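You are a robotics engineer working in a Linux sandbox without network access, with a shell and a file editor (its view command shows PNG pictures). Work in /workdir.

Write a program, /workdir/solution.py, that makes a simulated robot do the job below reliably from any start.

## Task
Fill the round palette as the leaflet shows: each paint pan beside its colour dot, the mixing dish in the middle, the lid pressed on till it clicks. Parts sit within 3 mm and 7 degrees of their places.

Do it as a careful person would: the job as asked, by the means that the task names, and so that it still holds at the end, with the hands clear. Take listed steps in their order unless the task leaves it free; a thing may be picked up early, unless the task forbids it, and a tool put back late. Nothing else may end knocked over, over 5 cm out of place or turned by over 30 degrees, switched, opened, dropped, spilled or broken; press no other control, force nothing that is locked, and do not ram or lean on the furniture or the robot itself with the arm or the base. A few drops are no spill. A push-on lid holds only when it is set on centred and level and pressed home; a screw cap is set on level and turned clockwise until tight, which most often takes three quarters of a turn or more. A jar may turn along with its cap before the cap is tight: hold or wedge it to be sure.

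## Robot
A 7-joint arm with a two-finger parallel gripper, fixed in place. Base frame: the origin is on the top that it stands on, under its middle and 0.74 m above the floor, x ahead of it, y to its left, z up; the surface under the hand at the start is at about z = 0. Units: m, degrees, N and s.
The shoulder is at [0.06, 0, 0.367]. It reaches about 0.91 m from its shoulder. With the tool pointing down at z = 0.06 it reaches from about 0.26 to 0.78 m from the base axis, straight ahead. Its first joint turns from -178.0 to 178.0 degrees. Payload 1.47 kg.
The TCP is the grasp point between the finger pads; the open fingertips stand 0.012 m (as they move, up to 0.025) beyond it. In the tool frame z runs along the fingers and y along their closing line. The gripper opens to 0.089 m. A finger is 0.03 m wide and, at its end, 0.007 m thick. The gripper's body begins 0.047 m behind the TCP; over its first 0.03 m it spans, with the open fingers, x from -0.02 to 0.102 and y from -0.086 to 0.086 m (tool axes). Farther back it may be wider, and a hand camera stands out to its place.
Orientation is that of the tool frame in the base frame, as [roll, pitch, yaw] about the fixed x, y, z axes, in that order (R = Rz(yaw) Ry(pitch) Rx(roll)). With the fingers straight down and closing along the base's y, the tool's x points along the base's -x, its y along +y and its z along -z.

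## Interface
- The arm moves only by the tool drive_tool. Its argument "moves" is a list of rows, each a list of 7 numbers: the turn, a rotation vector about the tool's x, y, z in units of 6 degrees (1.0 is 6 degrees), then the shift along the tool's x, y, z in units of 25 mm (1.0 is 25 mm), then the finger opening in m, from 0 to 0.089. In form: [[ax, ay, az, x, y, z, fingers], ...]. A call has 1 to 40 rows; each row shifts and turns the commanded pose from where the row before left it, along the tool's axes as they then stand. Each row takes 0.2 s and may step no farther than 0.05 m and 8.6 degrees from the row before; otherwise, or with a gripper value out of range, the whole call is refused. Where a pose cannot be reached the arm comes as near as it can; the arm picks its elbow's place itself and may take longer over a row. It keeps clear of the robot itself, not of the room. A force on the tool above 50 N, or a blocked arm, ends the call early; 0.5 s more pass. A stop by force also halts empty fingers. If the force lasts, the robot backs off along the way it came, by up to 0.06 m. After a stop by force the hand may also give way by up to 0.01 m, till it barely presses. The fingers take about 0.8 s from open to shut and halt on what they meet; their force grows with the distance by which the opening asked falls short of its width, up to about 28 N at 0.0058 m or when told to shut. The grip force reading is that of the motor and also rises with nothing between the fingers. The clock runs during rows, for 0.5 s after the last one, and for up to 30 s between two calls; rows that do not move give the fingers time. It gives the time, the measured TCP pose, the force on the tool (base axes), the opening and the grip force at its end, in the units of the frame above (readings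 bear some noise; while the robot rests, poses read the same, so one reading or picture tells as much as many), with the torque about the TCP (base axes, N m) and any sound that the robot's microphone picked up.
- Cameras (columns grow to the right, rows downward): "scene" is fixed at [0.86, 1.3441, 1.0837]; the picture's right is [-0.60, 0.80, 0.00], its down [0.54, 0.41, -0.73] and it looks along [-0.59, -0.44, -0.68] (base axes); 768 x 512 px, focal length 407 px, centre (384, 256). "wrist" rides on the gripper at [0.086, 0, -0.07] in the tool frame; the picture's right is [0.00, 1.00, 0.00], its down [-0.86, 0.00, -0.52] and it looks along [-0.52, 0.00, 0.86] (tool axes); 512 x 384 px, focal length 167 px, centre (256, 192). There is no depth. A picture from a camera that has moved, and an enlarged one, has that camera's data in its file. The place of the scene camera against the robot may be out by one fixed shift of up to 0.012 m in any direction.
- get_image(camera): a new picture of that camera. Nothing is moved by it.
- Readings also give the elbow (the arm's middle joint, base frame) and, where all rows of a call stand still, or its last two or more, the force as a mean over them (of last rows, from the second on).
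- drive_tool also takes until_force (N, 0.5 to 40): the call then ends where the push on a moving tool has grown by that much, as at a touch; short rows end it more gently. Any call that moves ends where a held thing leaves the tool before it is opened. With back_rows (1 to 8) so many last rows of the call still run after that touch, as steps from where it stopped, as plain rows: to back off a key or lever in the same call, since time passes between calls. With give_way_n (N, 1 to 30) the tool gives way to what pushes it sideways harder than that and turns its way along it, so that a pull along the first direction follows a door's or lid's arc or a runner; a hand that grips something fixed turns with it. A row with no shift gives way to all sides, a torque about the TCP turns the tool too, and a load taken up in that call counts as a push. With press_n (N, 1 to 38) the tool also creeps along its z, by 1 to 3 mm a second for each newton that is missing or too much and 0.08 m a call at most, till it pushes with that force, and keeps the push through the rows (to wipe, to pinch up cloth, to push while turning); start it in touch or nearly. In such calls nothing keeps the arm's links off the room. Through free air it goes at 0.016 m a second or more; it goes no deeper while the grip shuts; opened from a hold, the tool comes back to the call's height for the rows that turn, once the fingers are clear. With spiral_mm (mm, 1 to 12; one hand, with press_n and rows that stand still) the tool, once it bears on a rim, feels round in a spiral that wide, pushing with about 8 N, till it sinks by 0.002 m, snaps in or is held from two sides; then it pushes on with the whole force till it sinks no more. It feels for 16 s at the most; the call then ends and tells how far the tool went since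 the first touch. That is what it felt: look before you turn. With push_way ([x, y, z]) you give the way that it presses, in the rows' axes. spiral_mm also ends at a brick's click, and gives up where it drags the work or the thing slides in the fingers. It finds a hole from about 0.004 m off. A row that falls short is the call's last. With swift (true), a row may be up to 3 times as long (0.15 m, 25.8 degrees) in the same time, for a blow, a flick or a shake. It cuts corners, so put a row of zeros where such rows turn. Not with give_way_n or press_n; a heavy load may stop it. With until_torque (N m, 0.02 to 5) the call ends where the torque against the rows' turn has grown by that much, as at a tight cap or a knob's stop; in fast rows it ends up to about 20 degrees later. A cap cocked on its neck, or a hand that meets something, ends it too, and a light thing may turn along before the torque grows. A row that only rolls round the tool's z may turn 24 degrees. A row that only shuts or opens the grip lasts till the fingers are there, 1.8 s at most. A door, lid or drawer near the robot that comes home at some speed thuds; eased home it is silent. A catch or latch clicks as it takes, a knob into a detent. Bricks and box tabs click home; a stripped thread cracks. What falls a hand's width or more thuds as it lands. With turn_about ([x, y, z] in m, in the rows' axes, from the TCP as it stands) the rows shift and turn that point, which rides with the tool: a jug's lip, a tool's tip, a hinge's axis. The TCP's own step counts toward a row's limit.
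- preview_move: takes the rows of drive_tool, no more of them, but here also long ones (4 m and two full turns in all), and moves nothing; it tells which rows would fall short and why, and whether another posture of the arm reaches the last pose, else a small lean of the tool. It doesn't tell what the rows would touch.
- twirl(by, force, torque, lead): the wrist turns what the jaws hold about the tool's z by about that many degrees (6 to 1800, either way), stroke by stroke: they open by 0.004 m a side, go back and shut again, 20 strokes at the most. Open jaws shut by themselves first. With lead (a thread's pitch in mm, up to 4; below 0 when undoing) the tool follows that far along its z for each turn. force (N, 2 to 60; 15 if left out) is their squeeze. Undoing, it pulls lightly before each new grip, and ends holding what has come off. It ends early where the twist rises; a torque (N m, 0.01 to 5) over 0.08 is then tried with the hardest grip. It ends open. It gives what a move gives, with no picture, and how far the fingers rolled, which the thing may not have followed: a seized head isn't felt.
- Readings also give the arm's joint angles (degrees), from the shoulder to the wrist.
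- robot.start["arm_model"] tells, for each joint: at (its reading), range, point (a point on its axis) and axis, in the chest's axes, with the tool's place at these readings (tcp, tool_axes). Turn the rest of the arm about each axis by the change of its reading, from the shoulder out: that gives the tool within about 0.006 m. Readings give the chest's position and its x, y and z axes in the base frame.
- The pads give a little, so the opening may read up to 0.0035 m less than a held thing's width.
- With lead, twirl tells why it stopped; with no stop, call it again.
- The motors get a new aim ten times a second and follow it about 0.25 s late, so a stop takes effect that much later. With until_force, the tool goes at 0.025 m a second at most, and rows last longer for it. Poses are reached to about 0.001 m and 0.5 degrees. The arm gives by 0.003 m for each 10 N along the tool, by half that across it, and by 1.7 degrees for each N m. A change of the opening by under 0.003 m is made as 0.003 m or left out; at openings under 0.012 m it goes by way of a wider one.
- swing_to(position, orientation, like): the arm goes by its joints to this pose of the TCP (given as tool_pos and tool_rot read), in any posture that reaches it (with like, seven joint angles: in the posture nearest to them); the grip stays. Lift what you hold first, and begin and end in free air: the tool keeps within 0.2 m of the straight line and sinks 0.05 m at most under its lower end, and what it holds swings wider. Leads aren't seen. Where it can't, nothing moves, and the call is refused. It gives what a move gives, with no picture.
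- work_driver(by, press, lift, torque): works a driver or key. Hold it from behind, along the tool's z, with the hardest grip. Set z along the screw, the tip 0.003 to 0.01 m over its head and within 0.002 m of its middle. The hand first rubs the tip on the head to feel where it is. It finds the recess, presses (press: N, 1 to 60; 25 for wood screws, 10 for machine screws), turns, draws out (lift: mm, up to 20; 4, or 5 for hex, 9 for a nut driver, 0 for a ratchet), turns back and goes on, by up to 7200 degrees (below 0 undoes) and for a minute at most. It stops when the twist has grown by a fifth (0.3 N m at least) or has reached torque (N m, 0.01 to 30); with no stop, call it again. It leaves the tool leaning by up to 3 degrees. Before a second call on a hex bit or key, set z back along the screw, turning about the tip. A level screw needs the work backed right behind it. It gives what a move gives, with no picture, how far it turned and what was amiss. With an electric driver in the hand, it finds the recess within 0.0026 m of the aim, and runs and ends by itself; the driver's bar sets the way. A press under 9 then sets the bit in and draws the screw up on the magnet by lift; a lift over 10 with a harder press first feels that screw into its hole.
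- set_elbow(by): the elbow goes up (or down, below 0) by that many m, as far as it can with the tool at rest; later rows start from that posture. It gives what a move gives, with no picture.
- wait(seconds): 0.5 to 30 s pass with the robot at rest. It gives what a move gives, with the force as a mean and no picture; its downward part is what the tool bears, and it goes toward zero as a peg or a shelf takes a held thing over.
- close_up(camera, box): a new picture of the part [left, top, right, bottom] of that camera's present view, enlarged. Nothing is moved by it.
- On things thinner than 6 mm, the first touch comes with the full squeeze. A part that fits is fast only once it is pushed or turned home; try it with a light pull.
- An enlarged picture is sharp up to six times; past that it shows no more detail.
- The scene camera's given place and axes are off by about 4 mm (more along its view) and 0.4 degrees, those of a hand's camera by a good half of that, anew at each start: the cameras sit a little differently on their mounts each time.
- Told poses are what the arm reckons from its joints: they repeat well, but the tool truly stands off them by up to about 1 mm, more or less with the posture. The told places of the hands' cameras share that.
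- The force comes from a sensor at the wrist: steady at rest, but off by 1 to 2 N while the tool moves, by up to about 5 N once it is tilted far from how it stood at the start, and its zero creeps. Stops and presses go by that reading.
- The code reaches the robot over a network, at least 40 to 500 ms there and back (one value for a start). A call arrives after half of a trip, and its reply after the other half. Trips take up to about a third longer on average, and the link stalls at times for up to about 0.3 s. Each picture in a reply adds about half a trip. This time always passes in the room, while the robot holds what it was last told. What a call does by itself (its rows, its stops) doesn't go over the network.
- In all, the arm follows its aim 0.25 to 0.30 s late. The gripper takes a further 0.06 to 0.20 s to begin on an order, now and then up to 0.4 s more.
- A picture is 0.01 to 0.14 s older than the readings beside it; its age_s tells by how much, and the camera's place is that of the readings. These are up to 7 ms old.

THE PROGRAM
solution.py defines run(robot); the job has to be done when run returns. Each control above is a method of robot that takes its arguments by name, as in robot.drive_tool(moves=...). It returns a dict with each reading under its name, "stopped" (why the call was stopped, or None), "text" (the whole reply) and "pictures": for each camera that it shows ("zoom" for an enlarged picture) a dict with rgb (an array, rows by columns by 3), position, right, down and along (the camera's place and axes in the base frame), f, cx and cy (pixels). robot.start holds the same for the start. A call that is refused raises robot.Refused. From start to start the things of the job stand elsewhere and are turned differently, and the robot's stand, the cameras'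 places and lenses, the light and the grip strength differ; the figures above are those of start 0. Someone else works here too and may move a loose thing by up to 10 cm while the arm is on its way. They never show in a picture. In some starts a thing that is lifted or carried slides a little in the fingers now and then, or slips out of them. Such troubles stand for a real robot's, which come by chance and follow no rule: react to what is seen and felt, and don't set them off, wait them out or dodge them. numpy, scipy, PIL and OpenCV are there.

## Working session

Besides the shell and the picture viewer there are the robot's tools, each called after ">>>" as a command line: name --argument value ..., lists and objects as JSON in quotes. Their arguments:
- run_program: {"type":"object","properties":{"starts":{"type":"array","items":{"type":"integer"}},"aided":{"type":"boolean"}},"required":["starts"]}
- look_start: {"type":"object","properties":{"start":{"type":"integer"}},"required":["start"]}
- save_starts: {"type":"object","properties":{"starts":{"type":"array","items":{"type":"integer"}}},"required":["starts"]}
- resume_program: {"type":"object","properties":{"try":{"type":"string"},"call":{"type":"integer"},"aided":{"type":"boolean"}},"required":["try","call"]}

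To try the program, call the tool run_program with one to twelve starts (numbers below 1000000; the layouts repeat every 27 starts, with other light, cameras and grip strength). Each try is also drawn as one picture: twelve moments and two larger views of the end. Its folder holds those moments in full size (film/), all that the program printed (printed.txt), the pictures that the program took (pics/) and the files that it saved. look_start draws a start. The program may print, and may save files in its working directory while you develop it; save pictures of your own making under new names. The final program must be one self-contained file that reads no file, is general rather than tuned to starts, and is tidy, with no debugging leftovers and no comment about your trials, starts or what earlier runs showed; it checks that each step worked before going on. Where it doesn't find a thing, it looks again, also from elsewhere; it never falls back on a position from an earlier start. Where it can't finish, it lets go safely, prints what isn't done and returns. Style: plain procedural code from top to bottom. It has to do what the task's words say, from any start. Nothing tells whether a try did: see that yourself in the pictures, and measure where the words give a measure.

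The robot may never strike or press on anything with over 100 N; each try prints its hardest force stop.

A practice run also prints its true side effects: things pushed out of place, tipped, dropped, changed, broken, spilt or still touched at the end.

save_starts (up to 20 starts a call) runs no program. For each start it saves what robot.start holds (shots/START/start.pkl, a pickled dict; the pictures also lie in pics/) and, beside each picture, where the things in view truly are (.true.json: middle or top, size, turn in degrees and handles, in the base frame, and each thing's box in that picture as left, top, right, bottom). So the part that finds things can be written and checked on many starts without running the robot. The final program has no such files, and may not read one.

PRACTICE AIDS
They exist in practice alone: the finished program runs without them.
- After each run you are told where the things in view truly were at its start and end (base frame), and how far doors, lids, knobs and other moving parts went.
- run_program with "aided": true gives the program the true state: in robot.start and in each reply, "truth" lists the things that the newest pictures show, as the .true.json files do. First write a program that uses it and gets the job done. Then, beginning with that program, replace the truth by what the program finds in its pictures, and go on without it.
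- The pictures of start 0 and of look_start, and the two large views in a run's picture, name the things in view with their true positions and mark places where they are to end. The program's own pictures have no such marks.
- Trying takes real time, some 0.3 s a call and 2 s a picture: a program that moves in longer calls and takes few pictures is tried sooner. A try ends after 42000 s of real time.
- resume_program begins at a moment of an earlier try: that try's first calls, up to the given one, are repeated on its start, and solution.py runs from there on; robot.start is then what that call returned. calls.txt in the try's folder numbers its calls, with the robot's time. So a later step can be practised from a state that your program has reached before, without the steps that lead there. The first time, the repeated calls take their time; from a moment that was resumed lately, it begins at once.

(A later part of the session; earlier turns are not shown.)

```bash
cd /workdir && sed -n 1,480p solution.py
```

```text
"""Fill the round palette: twelve paint pans, the mixing dish, then the lid.

Poses are 4x4 matrices in the base frame; lengths are in metres. A part's own frame
has its origin in the middle of its top and z up; a pan's y points to its wide end.
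"""
from types import SimpleNamespace

import cv2
import numpy as np
from scipy.ndimage import gaussian_filter1d
from scipy.optimize import least_squares, linear_sum_assignment
from scipy.spatial.transform import Rotation

MM = 0.001
DEG = np.pi / 180
UP = np.array([0.0, 0.0, 1.0])

# The paints in the leaflet's order, which is clockwise round the palette (RGB against white).
PAINTS = {
    "yellow": (0.98, 0.90, 0.10), "orange": (0.96, 0.43, 0.10), "red": (0.85, 0.12, 0.11),
    "pink": (0.98, 0.40, 0.73), "purple": (0.40, 0.16, 0.65), "blue": (0.11, 0.24, 0.76),
    "teal": (0.10, 0.65, 0.69), "green": (0.20, 0.62, 0.15), "gold": (0.72, 0.56, 0.14),
    "brown": (0.40, 0.18, 0.12), "grey": (0.57, 0.59, 0.64), "black": (0.10, 0.10, 0.11),
}

# The kit. The palette's frame lies in the plane of its dots, with x through the yellow dot.
DOT_RING, DOT_RADIUS, DOT_HEIGHT = 96 * MM, 7.3 * MM, 21 * MM
PALETTE_RADIUS, RING_RADIUS, PALETTE_FOOT, WALL_TOP = 106 * MM, 85 * MM, -12 * MM, 5 * MM
POCKET_RING = 59 * MM
BOARD_TOP = DOT_HEIGHT + PALETTE_FOOT
PAN_LENGTH, PAN_WIDTH, PAN_TAPER, PAN_RIM = 36.2 * MM, 27.5 * MM, 15 * DEG, 1.3 * MM
DISH_RADIUS = 27.4 * MM
KNOB_RADIUS, KNOB_HEIGHT, LID_RADIUS = 11.9 * MM, 18 * MM, 88.5 * MM
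HEIGHT = {"pan": 17 * MM, "dish": 22 * MM, "lid": 48 * MM}
SEATED_TOP = {"pan": 16 * MM, "dish": 21 * MM, "lid": 47 * MM}
LEAFLET_WIDTH = 0.42

# The robot.
SHOULDER = np.array([0.06, 0.0, 0.367])
UPPER_ARM = np.array([0.0525, 0.0, 0.293])
FOREARM = np.array([-0.0775, 0.0, 0.3425])
WRIST_TO_TCP = np.array([-0.076, 0.0, 0.2468])
JOINT_RANGE = np.array([[-175, -116, -175, -3, -175, -95, -175], [175, 118, 175, 181, 175, 178, 175]]) * DEG
MAST = np.array([-0.10, 0.17])
WIDE_OPEN = 0.088

arm = SimpleNamespace()
world = SimpleNamespace()


class Trouble(Exception):
    """A step did not work; the caller looks again and tries anew."""


# ---------------------------------------------------------------- geometry

def shift(x=0.0, y=0.0, z=0.0):
    x, y, z = np.broadcast_arrays(x, y, z)
    pose = np.tile(np.eye(4), x.shape + (1, 1))
    pose[..., :3, 3] = np.stack([x, y, z], -1)
    return pose


def turn(axis, angle):
    pose = np.tile(np.eye(4), np.shape(angle) + (1, 1))
    i, j = [(1, 2), (2, 0), (0, 1)]["xyz".index(axis)]
    pose[..., i, i] = pose[..., j, j] = np.cos(angle)
    pose[..., j, i] = np.sin(angle)
    pose[..., i, j] = -np.sin(angle)
    return pose


def nudge(six):
    """The pose made of a shift and a rotation vector."""
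    pose = shift(*six[:3])
    pose[:3, :3] = Rotation.from_rotvec(six[3:]).as_matrix()
    return pose


def swivel(a, b):
    """The smallest turn that takes the direction a to the direction b."""
    return nudge(np.r_[0, 0, 0, unit(np.cross(a, b) + [0, 1e-12, 0]) * np.arccos(np.clip(a @ b, -1, 1))])


def difference(a, b):
    """The shift and rotation vector that lead from pose a to pose b, in the axes of a."""
    step = np.linalg.inv(a) @ b
    return np.r_[step[:3, 3], Rotation.from_matrix(step[:3, :3]).as_rotvec()]


def downward(yaw, pitch=0.0):
    """Fingers down with the camera's side towards yaw; a positive pitch raises that side."""
    return turn("z", yaw) @ turn("x", np.pi) @ turn("y", pitch)


def place(pose):
    return pose[..., :3, 3]


def heading(pose):
    return np.arctan2(pose[..., 1, 0], pose[..., 0, 0])


def tilt(pose):
    return np.arccos(np.clip(pose[..., 2, 2], -1, 1))


def overturned(pose):
    return tilt(pose) > 50 * DEG


def level(pose):
    return shift(*place(pose)) @ turn("z", heading(pose))


def carry_over(pose, points):
    """Points given in a frame, expressed in the frame that the pose is given in."""
    return points @ np.swapaxes(pose[..., :3, :3], -1, -2) + pose[..., None, :3, 3]


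def length(v):
    return np.linalg.norm(v, axis=-1)


def unit(v):
    return v / length(v)[..., None]


def wrap(angle):
    return (angle + np.pi) % (2 * np.pi) - np.pi


def combinations(*lists):
    return [grid.ravel() for grid in np.meshgrid(*lists, indexing="ij")]


def cheapest(options):
    return sorted(options, key=lambda option: option[0])


def ring(count):
    angle = np.arange(count) * 2 * np.pi / count
    return np.stack([np.cos(angle), np.sin(angle), np.zeros(count)], 1)


# ---------------------------------------------------------------- kinematics

def forward(q):
    """The tool's pose, the elbow and the wrist for joint angles."""
    upper = shift(*SHOULDER) @ turn("z", q[..., 0]) @ turn("y", q[..., 1]) @ turn("z", q[..., 2])
    elbow = upper @ shift(*UPPER_ARM) @ turn("y", q[..., 3])
    wrist = elbow @ shift(*FOREARM) @ turn("z", q[..., 4]) @ turn("y", q[..., 5])
    return wrist @ shift(*WRIST_TO_TCP) @ turn("z", q[..., 6] + np.pi), place(elbow), place(wrist)


def postures_with_roll(poses, roll):
    """Joint angles and their awkwardness for tool poses, with the last joint given."""
    wrist = poses @ turn("z", -roll - np.pi) @ shift(*-WRIST_TO_TCP)
    span = place(wrist) - SHOULDER
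    a, b = length(UPPER_ARM), length(FOREARM)
    bend = (length(span) ** 2 - a * a - b * b) / (2 * a * b)
    straight = np.arctan2(UPPER_ARM[0], UPPER_ARM[2]) - np.arctan2(FOREARM[0], FOREARM[2])
    q4 = straight + np.arccos(np.clip(bend, -1, 1))
    from_elbow = turn("y", -q4)[..., :3, :3] @ UPPER_ARM + FOREARM
    from_wrist = np.einsum("...ij,...i->...j", wrist[..., :3, :3], span)
    sine = -from_wrist[..., 1] / from_elbow[..., 0]
    q5 = np.arcsin(np.clip(sine, -1, 1))
    q6 = wrap(np.arctan2(np.cos(q5) * from_elbow[..., 0], from_elbow[..., 2])
              - np.arctan2(from_wrist[..., 0], from_wrist[..., 2]))
    upper = wrist @ turn("y", -q6) @ turn("z", -q5) @ turn("y", -q4)
    side = np.where(upper[..., 2, 0] > 0, -1, 1)
    q1 = np.arctan2(side * upper[..., 1, 2], side * upper[..., 0, 2])
    q3 = np.arctan2(side * upper[..., 2, 1], -side * upper[..., 2, 0])
    q = np.stack([q1, side * tilt(upper), q3, q4, q5, q6, roll + 0 * q1], -1)
    cramped = np.maximum(25 * DEG - np.minimum(q - JOINT_RANGE[0], JOINT_RANGE[1] - q), 0)
    stretched = np.maximum(55 * DEG - q4, 0)
    from_mast = length((SHOULDER + upper[..., :3, :3] @ UPPER_ARM)[..., :2] - MAST)
    cost = (8 * upper[..., 2, 1] ** 2 + 0.3 * q3 ** 2 + 0.3 * q5 ** 2
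            + 12 * (cramped ** 2).sum(-1) + 12 * stretched ** 2)
    valid = ((q4 > 38 * DEG) & (bend > -1) & (np.abs(sine) < 1) & (from_mast > 0.17)
             & (cramped < 21 * DEG).all(-1) & (np.abs(q[..., 1]) < 100 * DEG))
    return q, np.where(valid, cost, np.inf)


def inverse(poses):
    """The easiest elbow-up joint angles for each pose, and how awkward they are (inf: none)."""
    each = np.arange(len(poses))
    roll = np.zeros(len(poses))
    for offsets in (np.linspace(-168, 168, 43), np.linspace(-6, 6, 9), np.linspace(-1, 1, 7)):
        q, cost = postures_with_roll(poses[:, None], roll[:, None] + offsets * DEG)
        best = cost.argmin(1)
        roll = q[each, best, 6]
    return q[each, best], cost[each, best]


# ---------------------------------------------------------------- room for the hand

FINGER_HALF, FINGER_THICK = 15.5 * MM, 7 * MM
TALLEST = 0.28
STAND_OFF = 0.09


def fingertip(opening):
    """How far the fingertips stand beyond the TCP."""
    return np.interp(opening, [0, 0.02, 0.036, 0.046, 0.056, 0.07, 0.089],
                     [0.0243, 0.0254, 0.0246, 0.0234, 0.0221, 0.019, 0.0122])


def balls(xs, ys, zs, radius):
    x, y, z = combinations(xs, ys, zs)
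    return np.stack([x, y, z, radius + 0 * x], 1) * MM


def hand_shape(opening, fine=False):
    """The hand as balls (x, y, z, radius) in the tool's frame."""
    half, tip = opening / 2 / MM, fingertip(opening) / MM
    sides = np.array([-1.0, 1.0])
    across = np.linspace(-FINGER_HALF, FINGER_HALF, 11 if fine else 3) / MM
    along = tip - (np.arange(0, 21, 2.5) if fine else np.array([0, 20]))
    return np.vstack([
        balls(across, np.outer(sides, [half, half + FINGER_THICK / MM]).ravel(), along, 0),
        balls([-9, 9], sides * (half + 7), [tip - 17, tip - 30, -20], 7),
        balls([0], np.outer(sides, [half + 10, 45 + half / 2]).ravel(), [-36, -55, -75], 16),
        balls([-10, 16], [-39, -13, 13, 39], [-60, -85], 15),
        balls([-18, 18], [-34, 0, 34], [-110, -138], 21),
        balls([-44], [-8, 8], [-94, -110], 15),
        balls([92], [0], [-83], 24),
        balls([65], [0], [-106], 16),
        balls([0], [0], [-170, -210, -250, -280], 48),
    ])


def part_shape(kind):
    """The sides of a part as balls in its own frame."""
    if kind == "pan":
        outline = pan_outline(0.0, 3)[0]
    else:
        outline = ring(16) * (DISH_RADIUS if kind == "dish" else LID_RADIUS)
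    points = np.vstack([outline - UP * HEIGHT[kind] * share for share in (1, 0.6, 0.4 if kind == "lid" else 0)])
    return np.c_[points, np.zeros(len(points))]


def lowest(pose, shape):
    return (carry_over(pose, shape[:, :3])[..., 2] - shape[:, 3]).min(-1)


def pan_corners(inset=0.0):
    half = PAN_LENGTH / 2 - inset
    middle = PAN_WIDTH / 2 - inset / np.cos(PAN_TAPER)
    narrow, wide = middle - half * np.tan(PAN_TAPER), middle + half * np.tan(PAN_TAPER)
    return np.array([[-narrow, -half, 0], [narrow, -half, 0], [wide, half, 0], [-wide, half, 0]])


def face_outline(corners, per_side, corner=0.0):
    """Points on the edges of a face, and the outward directions there."""
    ways = unit(np.roll(corners, -1, 0) - corners)
    points = np.linspace(corners + corner * ways, np.roll(corners, -1, 0) - corner * ways, per_side, axis=1)
    return points.reshape(-1, 3), np.repeat(np.cross(ways, normal_of(corners)), per_side, axis=0)


def pan_outline(inset, per_side, corner=0.0):
    return face_outline(pan_corners(inset), per_side, corner)


def normal_of(corners):
    return unit(np.cross(corners[..., 1, :] - corners[..., 0, :], corners[..., 2, :] - corners[..., 1, :]))


# A pan's faces by their corners: the top, the underside, the narrow end, a side, the wide end, the other side.
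PAN_FACES = np.vstack([pan_corners(), pan_corners() - UP * HEIGHT["pan"]])[
    [[0, 1, 2, 3], [7, 6, 5, 4], [4, 5, 1, 0], [5, 6, 2, 1], [6, 7, 3, 2], [7, 4, 0, 3]]]


def face_towards(pose, way):
    return PAN_FACES[(normal_of(PAN_FACES) @ (way @ pose[:3, :3])).argmax()]


def settled(pose):
    """A pan's pose once it has tipped, over its lowest corner, onto the face that looks down most."""
    corners = carry_over(pose, face_towards(pose, -UP))
    pivot = shift(*corners[corners[:, 2].argmin()])
    return pivot @ swivel(normal_of(corners), -UP) @ np.linalg.inv(pivot) @ pose


def unrest(pose):
    return length(difference(pose, settled(pose))[3:])


# Half a roll about its long axis swaps a pan's top and underside, and leaves its outline where it is.
HALF_ROLL = turn("y", np.pi) @ shift(z=HEIGHT["pan"])


def solid_gap(*excess):
    """Distance to a solid, from how far a point exceeds its bounds in directions square to each other."""
    excess = np.stack(excess)
    return np.sqrt((np.maximum(excess, 0) ** 2).sum(0)) + np.minimum(excess.max(0), 0)


def part_gap(part, points):
    x, y, z = carry_over(np.linalg.inv(part.pose), points).T
    height = np.abs(z + HEIGHT[part.kind] / 2) - HEIGHT[part.kind] / 2
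    if part.kind == "pan":
        side = (np.abs(x) - PAN_WIDTH / 2) * np.cos(PAN_TAPER) - y * np.sin(PAN_TAPER)
        return solid_gap(np.maximum(side, np.abs(y) - PAN_LENGTH / 2), height)
    if part.kind == "dish":
        return solid_gap(np.hypot(x, y) - DISH_RADIUS, height)
    return np.minimum(solid_gap(np.hypot(x, y) - KNOB_RADIUS, height),
                      solid_gap(np.hypot(x, y) - LID_RADIUS, z + KNOB_HEIGHT))


def stand_gap(points):
    """Distance to the robot's own stand: plate, foot, column and mast."""
    x, y, z = np.moveaxis(points, -1, 0)
    return np.min([solid_gap(np.abs(x) - 0.138, np.abs(y - 0.045) - 0.175, np.abs(z - 0.088) - 0.018),
                   solid_gap(np.hypot(x, y) - 0.11, z - 0.07),
                   solid_gap(np.hypot(x - SHOULDER[0], y) - 0.07, z - 0.45),
                   np.hypot(x - MAST[0], y - MAST[1]) - 0.05], 0)


def leaflet_gap(points):
    """Distance to the leaflet and to the wall behind it. Until it is measured, it may stand anywhere."""
    leaflet = world.leaflet
    if leaflet is None:
        return points[..., 2] - TALLEST
    x, y, z = np.moveaxis(carry_over(np.linalg.inv(leaflet.pose), points), -1, 0)
    face = z * np.cos(leaflet.slope) - y * np.sin(leaflet.slope)
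    return np.minimum(solid_gap(np.abs(x) - leaflet.half_width, np.maximum(face, z - TALLEST)),
                      np.maximum(leaflet.depth - y, z - TALLEST - 0.1))


def room_gap(points, skip=()):
    """Distance from points to the nearest thing, but for the things named in skip."""
    flat = points.reshape(-1, 3)
    gap = np.minimum(stand_gap(flat) - 4 * MM, leaflet_gap(flat) - 6 * MM)
    low = np.flatnonzero(flat[:, 2] < 0.13)
    if world.palette is not None and "palette" not in skip:
        x, y, z = (flat[low] - place(world.palette)).T
        gap[low] = np.minimum(gap[low], solid_gap(np.hypot(x, y) - PALETTE_RADIUS, z - WALL_TOP))
    for part in world.parts.values():
        if part.name not in skip and part.pose is not None:
            near = low[length(flat[low] - place(part.pose)) < (0.18 if part.kind == "lid" else 0.09)]
            gap[near] = np.minimum(gap[near], part_gap(part, flat[near]))
    return gap.reshape(points.shape[:-1])


def clearance(poses, shape, skip=(), floor=0.0):
    """The least room round a shape at each pose. Only fingertips and parts may go lower than the board's top."""
    points = carry_over(poses, shape[:, :3])
    above = points[..., 2] - np.maximum(floor, BOARD_TOP * (shape[:, 3] > 0))
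    return (np.minimum(room_gap(points, skip), above) - shape[:, 3]).min(-1)


def arm_clearance(q):
    """The least room round the hand and forearm, given that a loose thing may stand anywhere."""
    tool, elbow, wrist = forward(q)
    forearm = np.stack([wrist, (2 * wrist + elbow) / 3], -2)
    return np.minimum(clearance(tool, hand_shape(arm.opening), floor=BOARD_TOP + HEIGHT["lid"]),
                      (room_gap(forearm) - 0.05).min(-1))


# ---------------------------------------------------------------- motion

def note(reply):
    arm.reply = reply
    arm.pose = shift(*reply["tool_pos"])
    arm.pose[:3, :3] = Rotation.from_euler("xyz", reply["tool_rot"], degrees=True).as_matrix()
    arm.q = np.array(reply["joint angles"]) * DEG
    arm.sounds += str(reply.get("heard", ""))


def between(a, b, count):
    """Evenly spaced poses from just after a to b."""
    share = np.arange(1, count + 1)[:, None] / count
    poses = shift(*(place(a) + share * (place(b) - place(a))).T)
    poses[:, :3, :3] = a[:3, :3] @ Rotation.from_rotvec(share * difference(a, b)[3:]).as_matrix()
    return poses


def rows_through(poses, step, sweep=8 * DEG):
    rows, here = [], arm.aim
    for goal in poses:
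        move = difference(here, goal)
        count = int(np.ceil(max(length(move[:3]) / step, length(move[3:]) / sweep, 1e-6)))
        for pose in between(here, goal, count):
            move = difference(here, pose)
            rows.append([*(move[3:] / (6 * DEG)).tolist(), *(move[:3] / 0.025).tolist(), float(arm.opening)])
            here = pose
    return rows


def in_reach(*poses):
    return "would fall short" not in arm.robot.preview_move(moves=rows_through(poses, 1.0, np.pi))


def drive(*poses, step=0.03, **options):
    """Move the tool through poses in straight lines. Tells whether it came to the end unhindered."""
    rows = rows_through(poses, step)
    for first in range(0, len(rows), 40):
        note(arm.robot.drive_tool(moves=rows[first:first + 40], **options))
        if arm.reply["stopped"]:
            break
    arrived = not arm.reply["stopped"] and length(place(arm.pose) - place(poses[-1])) < 4 * MM
    arm.aim = poses[-1] if arrived else arm.pose
    return arrived


def set_fingers(opening):
    arm.opening = opening
    drive(arm.aim)
    return arm.reply["opening"]


def withdraw(below=0.11):
    """If the empty hand is lower than that, draw it back into free air by the clearest way."""
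    if place(arm.pose)[2] > below:
        return
    back, outward = -arm.pose[:3, 2], unit(place(arm.pose) * [1, 1, 0])
    ways = np.array([between(arm.aim, shift(*unit(way) * STAND_OFF) @ arm.aim, 12)
                     for way in (UP, back, UP + back, UP + outward, UP - outward)])
    room = np.minimum(clearance(ways, hand_shape(arm.opening, fine=True)), 3 * MM).sum(1)
    way = ways[np.argmax(room - np.arange(len(ways)) * MM - np.isinf(inverse(ways[:, -1])[1]))]
    drive(*way[[0, 1, 2, 4, 7, 11]])


def clear_legs(goal):
    """Stretches of joint motion that lead to the goal, over the top where the direct way is not clear; or None."""
    def aloft(q, shoulder, elbow):
        bearing = np.arctan2(*(place(forward(q)[0]) - SHOULDER)[1::-1])
        return np.array([bearing, shoulder * DEG, 0, elbow * DEG, 0, (180 - shoulder - elbow) * DEG, q[6]])

    routes = [[]]
    for height in ((5, 125), (0, 108)):
        routes += [[aloft((arm.q + goal) / 2, *height)], [aloft(arm.q, *height), aloft(goal, *height)]]
    # Out of an odd posture, some joints may have to go ahead of the others.
    top = aloft(arm.q, 0, 108)
    routes += [[np.where(ahead, top, arm.q), top, aloft(goal, 0, 108)] for ahead in np.transpose(combinations(*[[0, 1]] * 7))]
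    needed = min(0.02, *arm_clearance(np.array([arm.q, goal]))) - 3 * MM
    for route in routes:
        legs = list(zip([arm.q] + route, route + [goal]))
        if all(arm_clearance(np.linspace(a, b, 40)).min() >= needed for a, b in legs):
            return legs
    return None


def swing(pose):
    """Take the empty hand to a pose by its joints."""
    goal, cost = inverse(pose[None])
    if not np.isfinite(cost[0]):
        raise Trouble("the pose is out of reach")
    legs = clear_legs(goal[0])
    for _ in range(2):
        if legs is None:
            withdraw(below=TALLEST)
            note(arm.robot.set_elbow(by=0.3))
            legs = clear_legs(goal[0])
    if legs is None:
        raise Trouble("there is no clear way for the hand")
    for a, b in legs:
        count = int(np.abs(b - a)[:6].max() / (50 * DEG)) + 1
        for q in np.linspace(a, b, count + 1)[1:]:
            aim = forward(q)[0]
            try:
                note(arm.robot.swing_to(position=place(aim).tolist(), like=(q / DEG).tolist(),
                                        orientation=Rotation.from_matrix(aim[:3, :3]).as_euler("xyz", True).tolist()))
            except arm.robot.Refused as refusal:
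                raise Trouble(f"the arm refuses the swing: {refusal}")
            arm.aim = arm.pose if arm.reply["stopped"] else aim
            if arm.reply["stopped"]:
                raise Trouble(f"the swing was stopped: {arm.reply['stopped']}")


# ---------------------------------------------------------------- pictures

def read_picture(raw):
    axes = np.array([raw["right"], raw["down"], raw["along"]]).T
    told = shift(*raw["position"])
    told[:3, :3] = Rotation.from_matrix(axes).as_matrix()
    return SimpleNamespace(rgb=raw["rgb"], told=told, f=raw["f"], tool=arm.pose, opening=arm.reply["opening"],
                           centre=np.array([raw["cx"], raw["cy"]]) - 0.5, size=np.array(raw["rgb"].shape[1::-1]))
```

```bash
cd /workdir && sed -n 480,950p solution.py
```

```text
def camera(picture):
    return picture.told @ arm.camera_error


def project(picture, points, eye=None):
    eye = camera(picture) if eye is None else eye
    local = (points - place(eye)) @ eye[:3, :3]
    return picture.centre + picture.f * local[..., :2] / np.maximum(local[..., 2:], 1e-3)


def rays(picture, pixels):
    flat = (pixels - picture.centre) / picture.f
    return unit(np.concatenate([flat, np.ones(flat.shape[:-1] + (1,))], -1)) @ camera(picture)[:3, :3].T


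def on_plane(picture, pixels, pose):
    """Where the rays through pixels meet the x-y plane of a pose."""
    eye, ray = place(camera(picture)), rays(picture, pixels)
    return eye + ray * (((place(pose) - eye) @ pose[:3, 2]) / (ray @ pose[:3, 2]))[..., None]


def colours_at(picture, points):
    """The picture's colours at a two-dimensional array of points."""
    pixels = project(picture, points).astype(np.float32)
    return cv2.remap(picture.rgb.astype(np.float32), pixels, None, cv2.INTER_LINEAR, borderMode=cv2.BORDER_REPLICATE)


def ground_grid(middle, half, step, height):
    offsets = np.arange(-half, half + step / 2, step)
    return np.stack(np.broadcast_arrays(middle[0] + offsets[None], middle[1] + offsets[:, None], height), -1)


def in_frame(picture, points):
    """Whether points lie in the picture and are not hidden by the hand."""
    pixels = project(picture, points)
    shown = ((pixels >= 2) & (pixels < picture.size - 3)).all(-1)
    half, tip = picture.opening / 2, fingertip(picture.opening)
    boxes = [([-0.022, 0.028], [-0.051, 0.051], [-0.048, -0.06])]
    for side in (-1, 1):
        boxes += [([-FINGER_HALF, FINGER_HALF], [side * half, side * (half + 0.009)], [-0.02, tip]),
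                  ([-0.012, 0.012], [side * half, side * (half + 0.05)], [-0.06, -0.02]),
                  ([-0.01, 0.01], [side * half, side * (half + 0.015)], [-0.02, tip - 0.01])]
    eye = place(np.linalg.inv(picture.tool) @ camera(picture))
    lines = (points - place(camera(picture))) @ picture.tool[:3, :3] + 1e-12
    for box in boxes:
        a, b = ((corner - eye) / lines for corner in np.transpose(box))
        enters, leaves = np.minimum(a, b).max(-1), np.maximum(a, b).min(-1)
        shown &= (enters > leaves) | (enters > 0.95)
    return shown


def in_sight(eyes, points):
    """Whether the robot's stand and the leaflet leave the lines from eyes to points free."""
    share = np.linspace(0.03, 0.8, 24)[:, None]
    line = points[..., None, :] + share * (eyes - points)[..., None, :]
    gap = stand_gap(line) if world.leaflet is None else np.minimum(stand_gap(line), leaflet_gap(line))
    return gap.min(-1) > 0


def snap(points=None):
    """A picture from the hand's camera, enlarged to the points if there are any."""
    if points is None:
        return read_picture(arm.robot.get_image(camera="wrist")["pictures"]["wrist"])
    size = arm.lens.size
    pixels = np.clip(project(arm.lens, points.reshape(-1, 3), arm.pose @ arm.mount), 0, size)
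    low, high = pixels.min(0), pixels.max(0)
    half = size / 2 * np.clip(((high - low) / size).max(), 1 / 6, 1)
    middle = np.clip((low + high) / 2, half, size - half)
    box = np.clip(np.r_[middle - half, middle + half], 0, np.r_[size, size])
    return read_picture(arm.robot.close_up(camera="wrist", box=box.tolist())["pictures"]["zoom"])


def snap_around(point, radius):
    return snap(point + ring(12) * radius)


def look_at(target, distance, radius, unlike=(), slant=0.0, axis=UP):
    """Take a picture of a target from about that slant to an axis, and otherwise than the unlike pictures do."""
    pitches = np.arange(-30 if axis[2] < 0.9 or slant > 40 * DEG else 0, 61, 15) * DEG
    yaw, pitch, lean, far = combinations(np.arange(0, 360, 20) * DEG, pitches, np.array([0, 15, 30]) * DEG,
                                         [distance, distance * 1.3, distance * 1.7])
    poses = downward(yaw, pitch)
    back = (poses @ turn("y", -lean))[:, :3, 2] * -1
    eyes = target + back * far[:, None]
    poses[:, :3, 3] = eyes - poses[:, :3, :3] @ place(arm.mount)
    q, cost = inverse(poses)
    off_axis = np.arccos(np.clip(back @ axis, -1, 1))
    cost = (cost + 6 * (off_axis - slant) ** 2 + 20 * np.maximum(off_axis - slant - 25 * DEG, 0) * (axis[2] < 0.9)
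            + 3 * (far / distance - 1) + 0.3 * length(q - arm.q)
            + 4 * np.maximum(lean + np.arctan(0.7 * radius / far) - 42 * DEG, 0))
    for picture in unlike:
        apart = np.arccos(np.clip(back @ unit(place(picture.told) - target), -1, 1))
        cost += 10 * np.maximum(25 * DEG - apart, 0)
        cost += 1.5 * np.maximum(70 * DEG - np.abs(wrap(yaw - heading(picture.tool))), 0)
    cost += 8 * (~in_sight(eyes[:, None], target + ring(6) * 0.025)).mean(1)
    cost[arm_clearance(q) < 0.012] = np.inf
    for best in np.argsort(cost)[:8]:
        if np.isfinite(cost[best]):
            try:
                swing(poses[best])
            except Trouble:
                continue
            return snap_around(target, radius)
    raise Trouble("the camera cannot get a view")


# ---------------------------------------------------------------- the palette and the leaflet

DOTS = ring(12) * [1, -1, 1] * DOT_RING
POCKETS = turn("z", -np.arange(12) * 30 * DEG) @ shift(POCKET_RING) @ turn("z", -90 * DEG)


def colour_distance(a, b):
    """Between colours given against white; hue counts for more than brightness."""
    def features(colour):
        colour = np.asarray(colour) + 0.08
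        mean = colour.mean(-1, keepdims=True)
        return np.concatenate([colour / mean, 0.7 * np.log(mean)], -1)
    return length(features(a) - features(b))


def dot_colours(picture, palette):
    dots = carry_over(palette, DOTS)
    paint = np.median(colours_at(picture, dots[:, None] + ring(8) * 0.4 * DOT_RADIUS), 1)
    blank = colours_at(picture, carry_over(palette @ turn("z", np.array([-10, -8, 8, 10]) * DEG), DOTS))
    return paint / (np.median(blank, 0) + 1)


def spot_palette(picture):
    """The palette's rough pose from its ring of coloured dots, or None."""
    step = 2 * MM
    grid = ground_grid(place(picture.told), 0.7, step, DOT_HEIGHT)
    darkest = np.log(colours_at(picture, grid).min(2) + 20)
    around = cv2.morphologyEx(darkest, cv2.MORPH_CLOSE, cv2.getStructuringElement(cv2.MORPH_ELLIPSE, (11, 11)))
    dotted = np.minimum(around - darkest, 0.5) * in_frame(picture, grid)
    dotted = cv2.GaussianBlur(dotted.astype(np.float32), (0, 0), 1.5)
    angles = np.arange(0, 30, 2) * DEG
    margin = int(DOT_RING / step) + 1
    side = len(grid) - 2 * margin
    scores = np.zeros((len(angles), side, side), np.float32)
    for score, angle in zip(scores, angles):
        for offset, weight in ((0, 1), (15 * DEG, -1)):
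            for u, v, _ in np.rint(carry_over(turn("z", angle + offset), DOTS) / step).astype(int) + margin:
                score += weight * dotted[v:v + side, u:u + side]
    k, v, u = np.unravel_index(scores.argmax(), scores.shape)
    if scores.max() < 1.5:
        return None
    rough = shift(*grid[v + margin, u + margin]) @ turn("z", angles[k])
    colours, seen = dot_colours(picture, rough), in_frame(picture, carry_over(rough, DOTS))
    misfit = [np.minimum(colour_distance(np.roll(colours, -k, 0), list(PAINTS.values())), 1)[np.roll(seen, -k)].mean()
              for k in range(12)]
    if min(misfit) > 0.6:
        return None
    return rough @ turn("z", -np.argmin(misfit) * 30 * DEG)


def find_dots(picture, palette, reach=8 * MM):
    """The numbers of the dots that show whole near their expected places, and their middles in pixels."""
    step = 0.4 * MM
    numbers, pixels = [], []
    dots = carry_over(palette, DOTS)
    whole = in_frame(picture, dots[:, None] + ring(8) * DOT_RADIUS * 1.1).all(1)
    offsets = ground_grid([0, 0], DOT_RADIUS + 3 * MM, step, 0.0)
    disc = (length(offsets) < DOT_RADIUS) * 2.0 - (length(offsets) < DOT_RADIUS + 3 * MM)
    for number in np.flatnonzero(whole):
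        grid = ground_grid(dots[number], DOT_RADIUS + 3 * MM + reach, step, dots[number, 2])
        darkest = np.log(colours_at(picture, grid).min(2) + 20)
        match = cv2.matchTemplate(darkest, -disc.astype(np.float32), cv2.TM_CCOEFF_NORMED)
        v, u = np.unravel_index(match.argmax(), match.shape)
        middle = grid[v + len(disc) // 2, u + len(disc) // 2]
        if match.max() < 0.5:
            continue
        outward = ring(24)
        edge = middle + outward * DOT_RADIUS
        sight = place(picture.told) - edge
        free = length((edge + sight * WALL_TOP / sight[:, 2:] - place(palette))[:, :2]) > RING_RADIUS + MM
        if free.sum() < 16:
            continue
        offset, strength = edges_along(picture, edge[free], outward[free], 1.5 * MM)
        circle = least_squares(lambda x: outward[free, :2] @ x[:2] + x[2] - offset / MM, np.zeros(3),
                               loss="cauchy", f_scale=0.15)
        if (np.abs(circle.fun) < 0.35).mean() > 0.75 and -1.1 < circle.x[2] < 0.5 and np.median(strength) > 0.06:
            numbers.append(number)
            pixels.append(project(picture, middle + np.r_[circle.x[:2], 0] * MM))
    return np.array(numbers, int), np.array(pixels).reshape(-1, 2)


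def edges_along(picture, points, ways, reach, first=False):
    """How far along each way the picture brightens most steeply (or first does so clearly), and by what share."""
    step = 0.15 * MM
    pixel = length(points.mean(0) - place(picture.told)) / picture.f
    blur = max(0.25 * MM, 0.7 * pixel)
    spare = int(3 * blur / step)
    back = max(reach, 4 * MM) if first else reach
    offsets = np.arange(-int(back / step) - spare, int(reach / step) + spare + 1) * step
    darkest = colours_at(picture, points[:, None] + offsets[:, None] * ways[:, None]).min(2)
    slope = gaussian_filter1d(darkest, blur / step, axis=1, order=1)[:, spare:-spare] * 2.5 * blur / step
    each, best = np.arange(len(points)), np.clip(slope.argmax(1), 1, slope.shape[1] - 2)
    if first:
        share = (slope / (darkest[:, spare:-spare] + 20))[:, 1:-1]
        clear = ((slope[:, 1:-1] > slope[:, :-2]) & (slope[:, 1:-1] >= slope[:, 2:])
                 & (share > np.clip(0.4 * share.max(1, keepdims=True), 0.1, 0.22)))
        best = np.where(clear.any(1), clear.argmax(1) + 1, best)
    before, peak, after = (slope[each, best + k] for k in (-1, 0, 1))
    fine = np.clip((before - after) / (2 * np.minimum(before - 2 * peak + after, -1e-6)), -1, 1)
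    return offsets[best + spare] + fine * step, peak / (darkest[each, best + spare] + 20)


def blur_width(picture, points):
    return length(points - place(picture.told)) / picture.f + 0.25 * MM


def bloom_round(picture, pixels):
    """How far white spreads over paint in the picture, in blur widths: each dot looks smaller by that much."""
    dots = on_plane(picture, pixels, world.palette)
    shrunk = [-np.median(edges_along(picture, dot + ring(24) * DOT_RADIUS, ring(24), 1.5 * MM)[0]) for dot in dots]
    return 1.3 * np.array(shrunk) / blur_width(picture, dots)


def fit_palette(sightings, palette, calibrate=False):
    """The palette's pose that fits the dots in (picture, numbers, pixels); also the camera's true seat if asked."""
    if calibrate:
        palette = shift(z=DOT_HEIGHT - place(palette)[2]) @ palette

    def misfit(x):
        pose = palette @ nudge([x[0], x[1], x[3] if calibrate else 0, 0, 0, x[2]])
        error = nudge(x[4:]) if calibrate else arm.camera_error
        parts = [(project(picture, carry_over(pose, DOTS[numbers]), picture.told @ error) - pixels).ravel()
                 * length(place(picture.told) - place(pose)) / picture.f / MM for picture, numbers, pixels in sightings]
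        return np.concatenate(parts + [x[3:4] / (2 * MM), x[4:7] / (5 * MM), x[7:] / (0.6 * DEG)])

    fit = least_squares(misfit, np.zeros(10 if calibrate else 3), x_scale=MM, loss="soft_l1", f_scale=0.3)
    if calibrate:
        arm.camera_error = nudge(fit.x[4:])
    x = fit.x
    return palette @ nudge([x[0], x[1], x[3] if calibrate else 0, 0, 0, x[2]]), np.percentile(np.abs(fit.fun), 80) * MM


def measure_leaflet(pictures):
    """The leaflet's sloping face from print that shows in two pictures, or None."""
    sift = cv2.SIFT_create(contrastThreshold=0.02)
    found = [sift.detectAndCompute(cv2.cvtColor(picture.rgb, cv2.COLOR_RGB2GRAY), None) for picture in pictures]
    if min(len(keys) for keys, _ in found) < 20:
        return None
    pairs = [best for best, second in cv2.BFMatcher().knnMatch(found[0][1], found[1][1], k=2)
             if best.distance < 0.85 * second.distance]
    pixels = [np.array([found[0][0][pair.queryIdx].pt for pair in pairs]).reshape(-1, 2),
              np.array([found[1][0][pair.trainIdx].pt for pair in pairs]).reshape(-1, 2)]
    a, b = (rays(picture, spots) for picture, spots in zip(pictures, pixels))
    base, normal = place(camera(pictures[1])) - place(camera(pictures[0])), np.cross(a, b)
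    points = place(camera(pictures[0])) + a * ((np.cross(base, b) * normal).sum(1) / length(normal) ** 2)[:, None]
    points = points[(length(project(pictures[1], points) - pixels[1]) < 1.5) & (stand_gap(points) > 0.05)
                    & (np.abs(points[:, 2] - 0.15) < 0.13) & (length(points - place(world.palette)) < 0.6)]
    if len(points) < 25:
        return None
    trios = points[np.random.default_rng(0).integers(len(points), size=(500, 3))]
    normals = unit(np.cross(trios[:, 1] - trios[:, 0], trios[:, 2] - trios[:, 0]) + 1e-12)
    close = np.abs(((points[:, None] - trios[:, 0]) * normals).sum(2)) < 5 * MM
    points = points[close[:, (close.sum(0) * (np.abs(normals[:, 2]) < 0.9)).argmax()]]
    if len(points) < 25:
        return None
    normal = np.linalg.svd(points - points.mean(0), full_matrices=False)[2][2]
    normal *= np.sign(normal[2])
    slope = np.arccos(normal[2])
    pose = shift(*points.mean(0)[:2], 0) @ turn("z", np.arctan2(normal[0], -normal[1]))
    left, right = np.percentile(carry_over(np.linalg.inv(pose), points)[:, 0], [0.5, 99.5])
    pose = pose @ shift((left + right) / 2, -points[:, 2].mean() / np.tan(slope))
    spare = max(LEAFLET_WIDTH - (right - left), 0.01) / 2
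    leaflet = SimpleNamespace(pose=pose, slope=slope, half_width=LEAFLET_WIDTH / 2 + spare, depth=TALLEST / np.tan(slope))

    # The sheet is wider than its print; its ends show as steps in brightness.
    offsets = np.arange(-spare - 0.01, spare + 0.01, MM)
    steps = np.zeros(len(offsets))
    for picture, side in zip(pictures * 2, (-1, -1, 1, 1)):
        across, height = np.meshgrid(offsets + side * LEAFLET_WIDTH / 2, np.linspace(0.01, 0.12, 23))
        edge = carry_over(pose, np.stack([across, height / np.tan(slope), height], -1))
        inner, outer = (colours_at(picture, edge + side * gap * pose[:3, 0]).min(2) + 20 for gap in (-5 * MM, 5 * MM))
        steps += np.median(np.clip(np.log(inner / outer), 0, 0.7) * in_frame(picture, edge), 0)
    if steps.max() > 0.8:
        leaflet.pose = pose @ shift(offsets[steps > 0.8 * steps.max()].mean())
        leaflet.half_width = LEAFLET_WIDTH / 2 + 4 * MM
    return leaflet


# ---------------------------------------------------------------- pans, dish and lid in pictures

SUPPORT = {"pan": 0.8, "dish": 0.7, "lid": 0.55}  # the share of a part's outline that has to show


def middle_of(kind, pose):
    return place(pose @ shift(z=-HEIGHT[kind] / 2))


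def upper_side(pose):
    """The normal of the face by which a part is seen, in its frame: its top, or what is uppermost of an overturned pan."""
    return normal_of(face_towards(pose, UP)) if overturned(pose) else UP


def squareness(pose, eye):
    return unit(eye - place(pose)) @ pose[:3, :3] @ upper_side(pose)


def outline_seen(kind, pose, eye, bloom=0.0):
    """The edges of a part that show from the eye, in its frame, and the ways in which they brighten."""
    if kind == "pan" and overturned(pose):
        points, outward = face_outline(face_towards(pose, UP), 12, 2 * MM)
        return points + outward * bloom, -outward
    if kind == "pan":
        return pan_outline(PAN_RIM + bloom, 12, 2 * MM)
    if kind == "dish":
        return ring(48) * DISH_RADIUS, -ring(48)
    outward = np.vstack([ring(32), ring(48)])
    radius, top, foot = np.repeat([[KNOB_RADIUS, 0, KNOB_HEIGHT - MM], [LID_RADIUS, KNOB_HEIGHT, HEIGHT["lid"] - MM]],
                                  [32, 48], axis=0).T
    facing = outward @ carry_over(np.linalg.inv(pose), eye[None])[0] > radius
    return outward * radius[:, None] - np.outer(np.where(facing, foot, top), UP), outward


def edge_misfit(pose, view):
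    """How far the edges found in a picture lie from the part's own, in its plane."""
    to_part = np.linalg.inv(pose)
    eye, ray = carry_over(to_part, view.eye[None])[0], view.rays @ to_part[:3, :3].T
    hit = eye + ray * ((view.points - eye) @ view.normal / (ray @ view.normal))[:, None]
    if view.kind == "pan":
        return ((hit - view.points) * view.ways).sum(1)
    return length(hit[:, :2]) - length(view.points[:, :2])


def fit_views(views, guess, expected=None, trust=None):
    """The pose that fits edges from one or more pictures, drawn towards the expected pose as far as that is trusted."""
    if expected is None and overturned(guess):
        expected, trust = settled(guess), [30 * MM] * 3 + [10 * DEG] * 3
    elif expected is None:
        expected, trust = level(guess), [1, 1, 20 * MM, 20 * DEG, 20 * DEG, 10]

    def misfit(x):
        pose, spread = guess @ nudge(x[:6]), x[6:]
        edges = np.concatenate([edge_misfit(pose, view) / view.noise - blur for view, blur in zip(views, spread)])
        return np.r_[np.sign(edges) * np.sqrt(np.log1p(edges ** 2)), difference(expected, pose) / trust, spread / 0.4]

    fit = least_squares(misfit, np.zeros(6 + len(views)), x_scale=[MM] * 3 + [DEG] * 3 + [1] * len(views),
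                        ftol=1e-4, max_nfev=25)
    return guess @ nudge(fit.x[:6]), fit.cost


def track(kind, picture, guess, reach=3 * MM, expected=None, trust=None):
    """Fit a part's edges in one picture from a guess. The view's support is the share of them that agree."""
    eye, pose = place(camera(picture)), guess
    blur = blur_width(picture, place(guess))
    noise = 0.04 * MM + 0.25 * blur
    for span in (reach, max(reach / 2, 1.2 * MM), 1.0 * MM):
        points, ways = outline_seen(kind, pose, eye, arm.bloom * blur)
        spots, directions = carry_over(pose, points), ways @ pose[:3, :3].T
        shown = in_frame(picture, np.array([spots, spots + directions * (2 * MM if kind == "lid" else 0)])).all(0)
        if shown.mean() < 0.5:
            return None
        offset, strength = edges_along(picture, spots, directions, span, first=kind == "pan" and not overturned(pose))
        sharp = shown & (strength > 0.03)
        if sharp.sum() < 12:
            return None
        pixels = project(picture, spots + directions * offset[:, None])[sharp]
        view = SimpleNamespace(kind=kind, picture=picture, eye=eye, rays=rays(picture, pixels), points=points[sharp],
                               ways=ways[sharp], normal=upper_side(pose), noise=max(noise, span / 6))
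        pose = fit_views([view], pose, expected, trust)[0]
    view.pose = pose
    agreeing = (np.abs(edge_misfit(pose, view)) < 2 * noise).sum()
    view.support = agreeing / max(shown.sum(), (0.6 if kind == "lid" and expected is not None else 0.8) * len(shown))
    view.colour = colour_of(kind, picture, pose)
    return view


def colour_of(kind, picture, pose):
    """A pan's paint, or its upper face, against its rim; the dish against what is round it; the knob against the board."""
    def sample(points):
        return colours_at(picture, carry_over(pose, points)[None])[0]

    if kind == "pan" and overturned(pose):
        face = face_towards(pose, UP)
        points, outward = face_outline(face, 8, 3 * MM)
        return np.percentile(sample((points + face.mean(0)) / 2), 20, axis=0) / (np.median(sample(points - outward * MM), 0) + 1)
    if kind == "pan":
        inside = np.median(sample(np.vstack([pan_outline(inset * MM, 8)[0] for inset in (4, 6)])), 0)
        rim = np.array([sample(pan_outline(inset * PAN_RIM, 8, 3 * MM)[0]) for inset in (0.3, 0.5, 0.7)]).max(0)
        return inside / (np.percentile(rim, 70, axis=0) + 1)
    radius = DISH_RADIUS if kind == "dish" else KNOB_RADIUS
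    inside = np.median(sample(np.vstack([ring(16) * radius * share for share in (0.3, 0.6, 0.85)])), 0)
    return inside / (world.board_colour if kind == "lid" else np.median(sample(ring(24) * (radius + 8 * MM)), 0) + 1)


def rounded_profile(polygon):
    """A polygon's middle, the matrix that undoes its stretch, and its radii all round once that is undone."""
    m = cv2.moments((polygon / MM).astype(np.float32))
    middle = np.array([m["m10"], m["m01"]]) / m["m00"] * MM
    values, vectors = np.linalg.eigh(np.array([[m["mu20"], m["mu11"]], [m["mu11"], m["mu02"]]]) / m["m00"] * MM * MM)
    undo = vectors / (2 * np.sqrt(np.maximum(values, 1e-12))) @ vectors.T
    flat = (polygon - middle) @ undo
    radii = np.interp(np.arange(72) * 5 * DEG, np.arctan2(flat[:, 1], flat[:, 0]), length(flat), period=2 * np.pi)
    return middle, undo, radii


def shape_of(kind, lying=np.eye(4)):
    """How a part looks from above when it lies like that on the board."""
    pose = shift(z=BOARD_TOP - lowest(lying, part_shape(kind))) @ lying
    points = {"pan": face_outline(face_towards(pose, UP) if overturned(pose) else pan_corners(PAN_RIM), 30, 0.7 * MM)[0],
              "dish": ring(72) * DISH_RADIUS, "lid": ring(72) * KNOB_RADIUS - UP * KNOB_HEIGHT / 2}[kind]
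    points = carry_over(pose, points)
    return SimpleNamespace(kind=kind, pose=pose, height=points[:, 2].mean(), profile=rounded_profile(points[:, :2]))


UPRIGHT_SHAPES = [shape_of(kind) for kind in HEIGHT]
FALLEN_SHAPES = [shape_of("pan", swivel(normal, -UP)) for normal in normal_of(PAN_FACES[[0, 2, 3, 4]])]


def blobs(picture):
    """The outlines, in pixels, of the plump patches that are lighter or darker than what is round them, or wooden."""
    image = cv2.GaussianBlur(picture.rgb.astype(np.float32), (0, 0), 0.8)
    darkest = image.min(2)
    red, green, blue = np.moveaxis(np.log((image + 8) / (world.board_colour + 8)), 2, 0)
    woodiness = np.min([red - green, 1.7 * (green - blue), 0.85 - red + green, 0.7 - green + blue, 0.35 - red], 0)
    masks = [darkest > limit for limit in np.geomspace(20, 245, 30)] + [woodiness > limit for limit in (0.05, 0.1, 0.15, 0.2)]
    for mask in masks:
        for contour in cv2.findContours(mask.astype(np.uint8), cv2.RETR_LIST, cv2.CHAIN_APPROX_NONE)[0]:
            if not 30 < len(contour) < 1500 or cv2.contourArea(contour) < 0.6 * cv2.contourArea(cv2.convexHull(contour)):
                continue
            hull = cv2.convexHull(contour)[:, 0].astype(float)
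            hull = np.linspace(hull, np.roll(hull, -1, 0), 8, endpoint=False).transpose(1, 0, 2).reshape(-1, 2)
            if cv2.contourArea(contour) >= 80 and rays(picture, hull)[:, 2].max() < -0.3:
                yield hull


def match_outline(shape, picture, pixels):
    """The ways in which a blob could be that shape, seen aslant: how badly it fits, the resting pose, the outline."""
    middle, undo, radii = rounded_profile(on_plane(picture, pixels, shift(z=shape.height))[:, :2])
    misfit = (radii[(np.arange(72)[:, None] + np.arange(72)) % 72] - shape.profile[2]).std(1)
    for step in (misfit.argmin() + np.arange(0, 72, 18 if overturned(shape.pose) else 72)) % 72:
        stretch = np.linalg.inv(undo) @ turn("z", step * 5 * DEG)[:2, :2] @ shape.profile[1]
        left, scales, right = np.linalg.svd(stretch)
        if misfit[step] < 0.045 and 0.82 < scales[0] < (2.1 if shape.kind == "lid" else 1.4) and 0.5 < scales[1] < 1.25:
            spin, eye = left @ right, place(camera(picture))
            pose = shift(*(middle - spin @ shape.profile[0])) @ turn("z", np.arctan2(spin[1, 0], spin[0, 0])) @ shape.pose
            points, ways = outline_seen(shape.kind, pose, eye)
            flat = (carry_over(shape.pose, points)[:, :2] - shape.profile[0]) @ stretch.T + middle
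            yield misfit[step] + 0.1 * abs(np.log(scales[0])), pose, SimpleNamespace(
                kind=shape.kind, eye=eye, rays=unit(np.c_[flat, np.full(len(flat), shape.height)] - eye), points=points,
                ways=ways, normal=upper_side(pose), noise=2 * MM)


def lid_rests(on_board, eye):
    """How the lid may rest, with its knob seen where it would be in that pose: also on the palette, leaning off it."""
    poses, knob = [on_board], place(on_board) - UP * KNOB_HEIGHT / 2
    for rise, lean in ((12, 0), (16, 4), (14, 9), (19, 13)) if on_palette(on_board, LID_RADIUS + 0.01) else ():
        raised = knob + (eye - knob) * rise * MM / (eye - knob)[2]
        outward = unit((raised - place(world.palette)) * [1, 1, 0])
        poses.append(shift(*raised) @ swivel(UP, unit(UP + outward * np.tan(lean * DEG))) @ shift(z=KNOB_HEIGHT / 2))
    return poses


def spot_parts(picture, shapes=UPRIGHT_SHAPES):
    """Views of everything in a picture that has one of these shapes."""
    def alike(a, b, gap):
        return length(place(a) - place(b)) < gap and (shapes is UPRIGHT_SHAPES or length(difference(a, b)[3:]) < 20 * DEG)

    views, tried = [], []
    guesses = [guess for pixels in blobs(picture) for shape in shapes for guess in match_outline(shape, picture, pixels)]
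    for _, guess, outline in cheapest(guesses):
        kind = outline.kind
        if (sum(other == kind and alike(guess, pose, 12 * MM) for other, pose in tried) >= 2
                or any(view.kind == kind and alike(guess, view.pose, 15 * MM) for view in views)
                or kind == "lid" and not is_reddish(colour_of(kind, picture, guess))):
```

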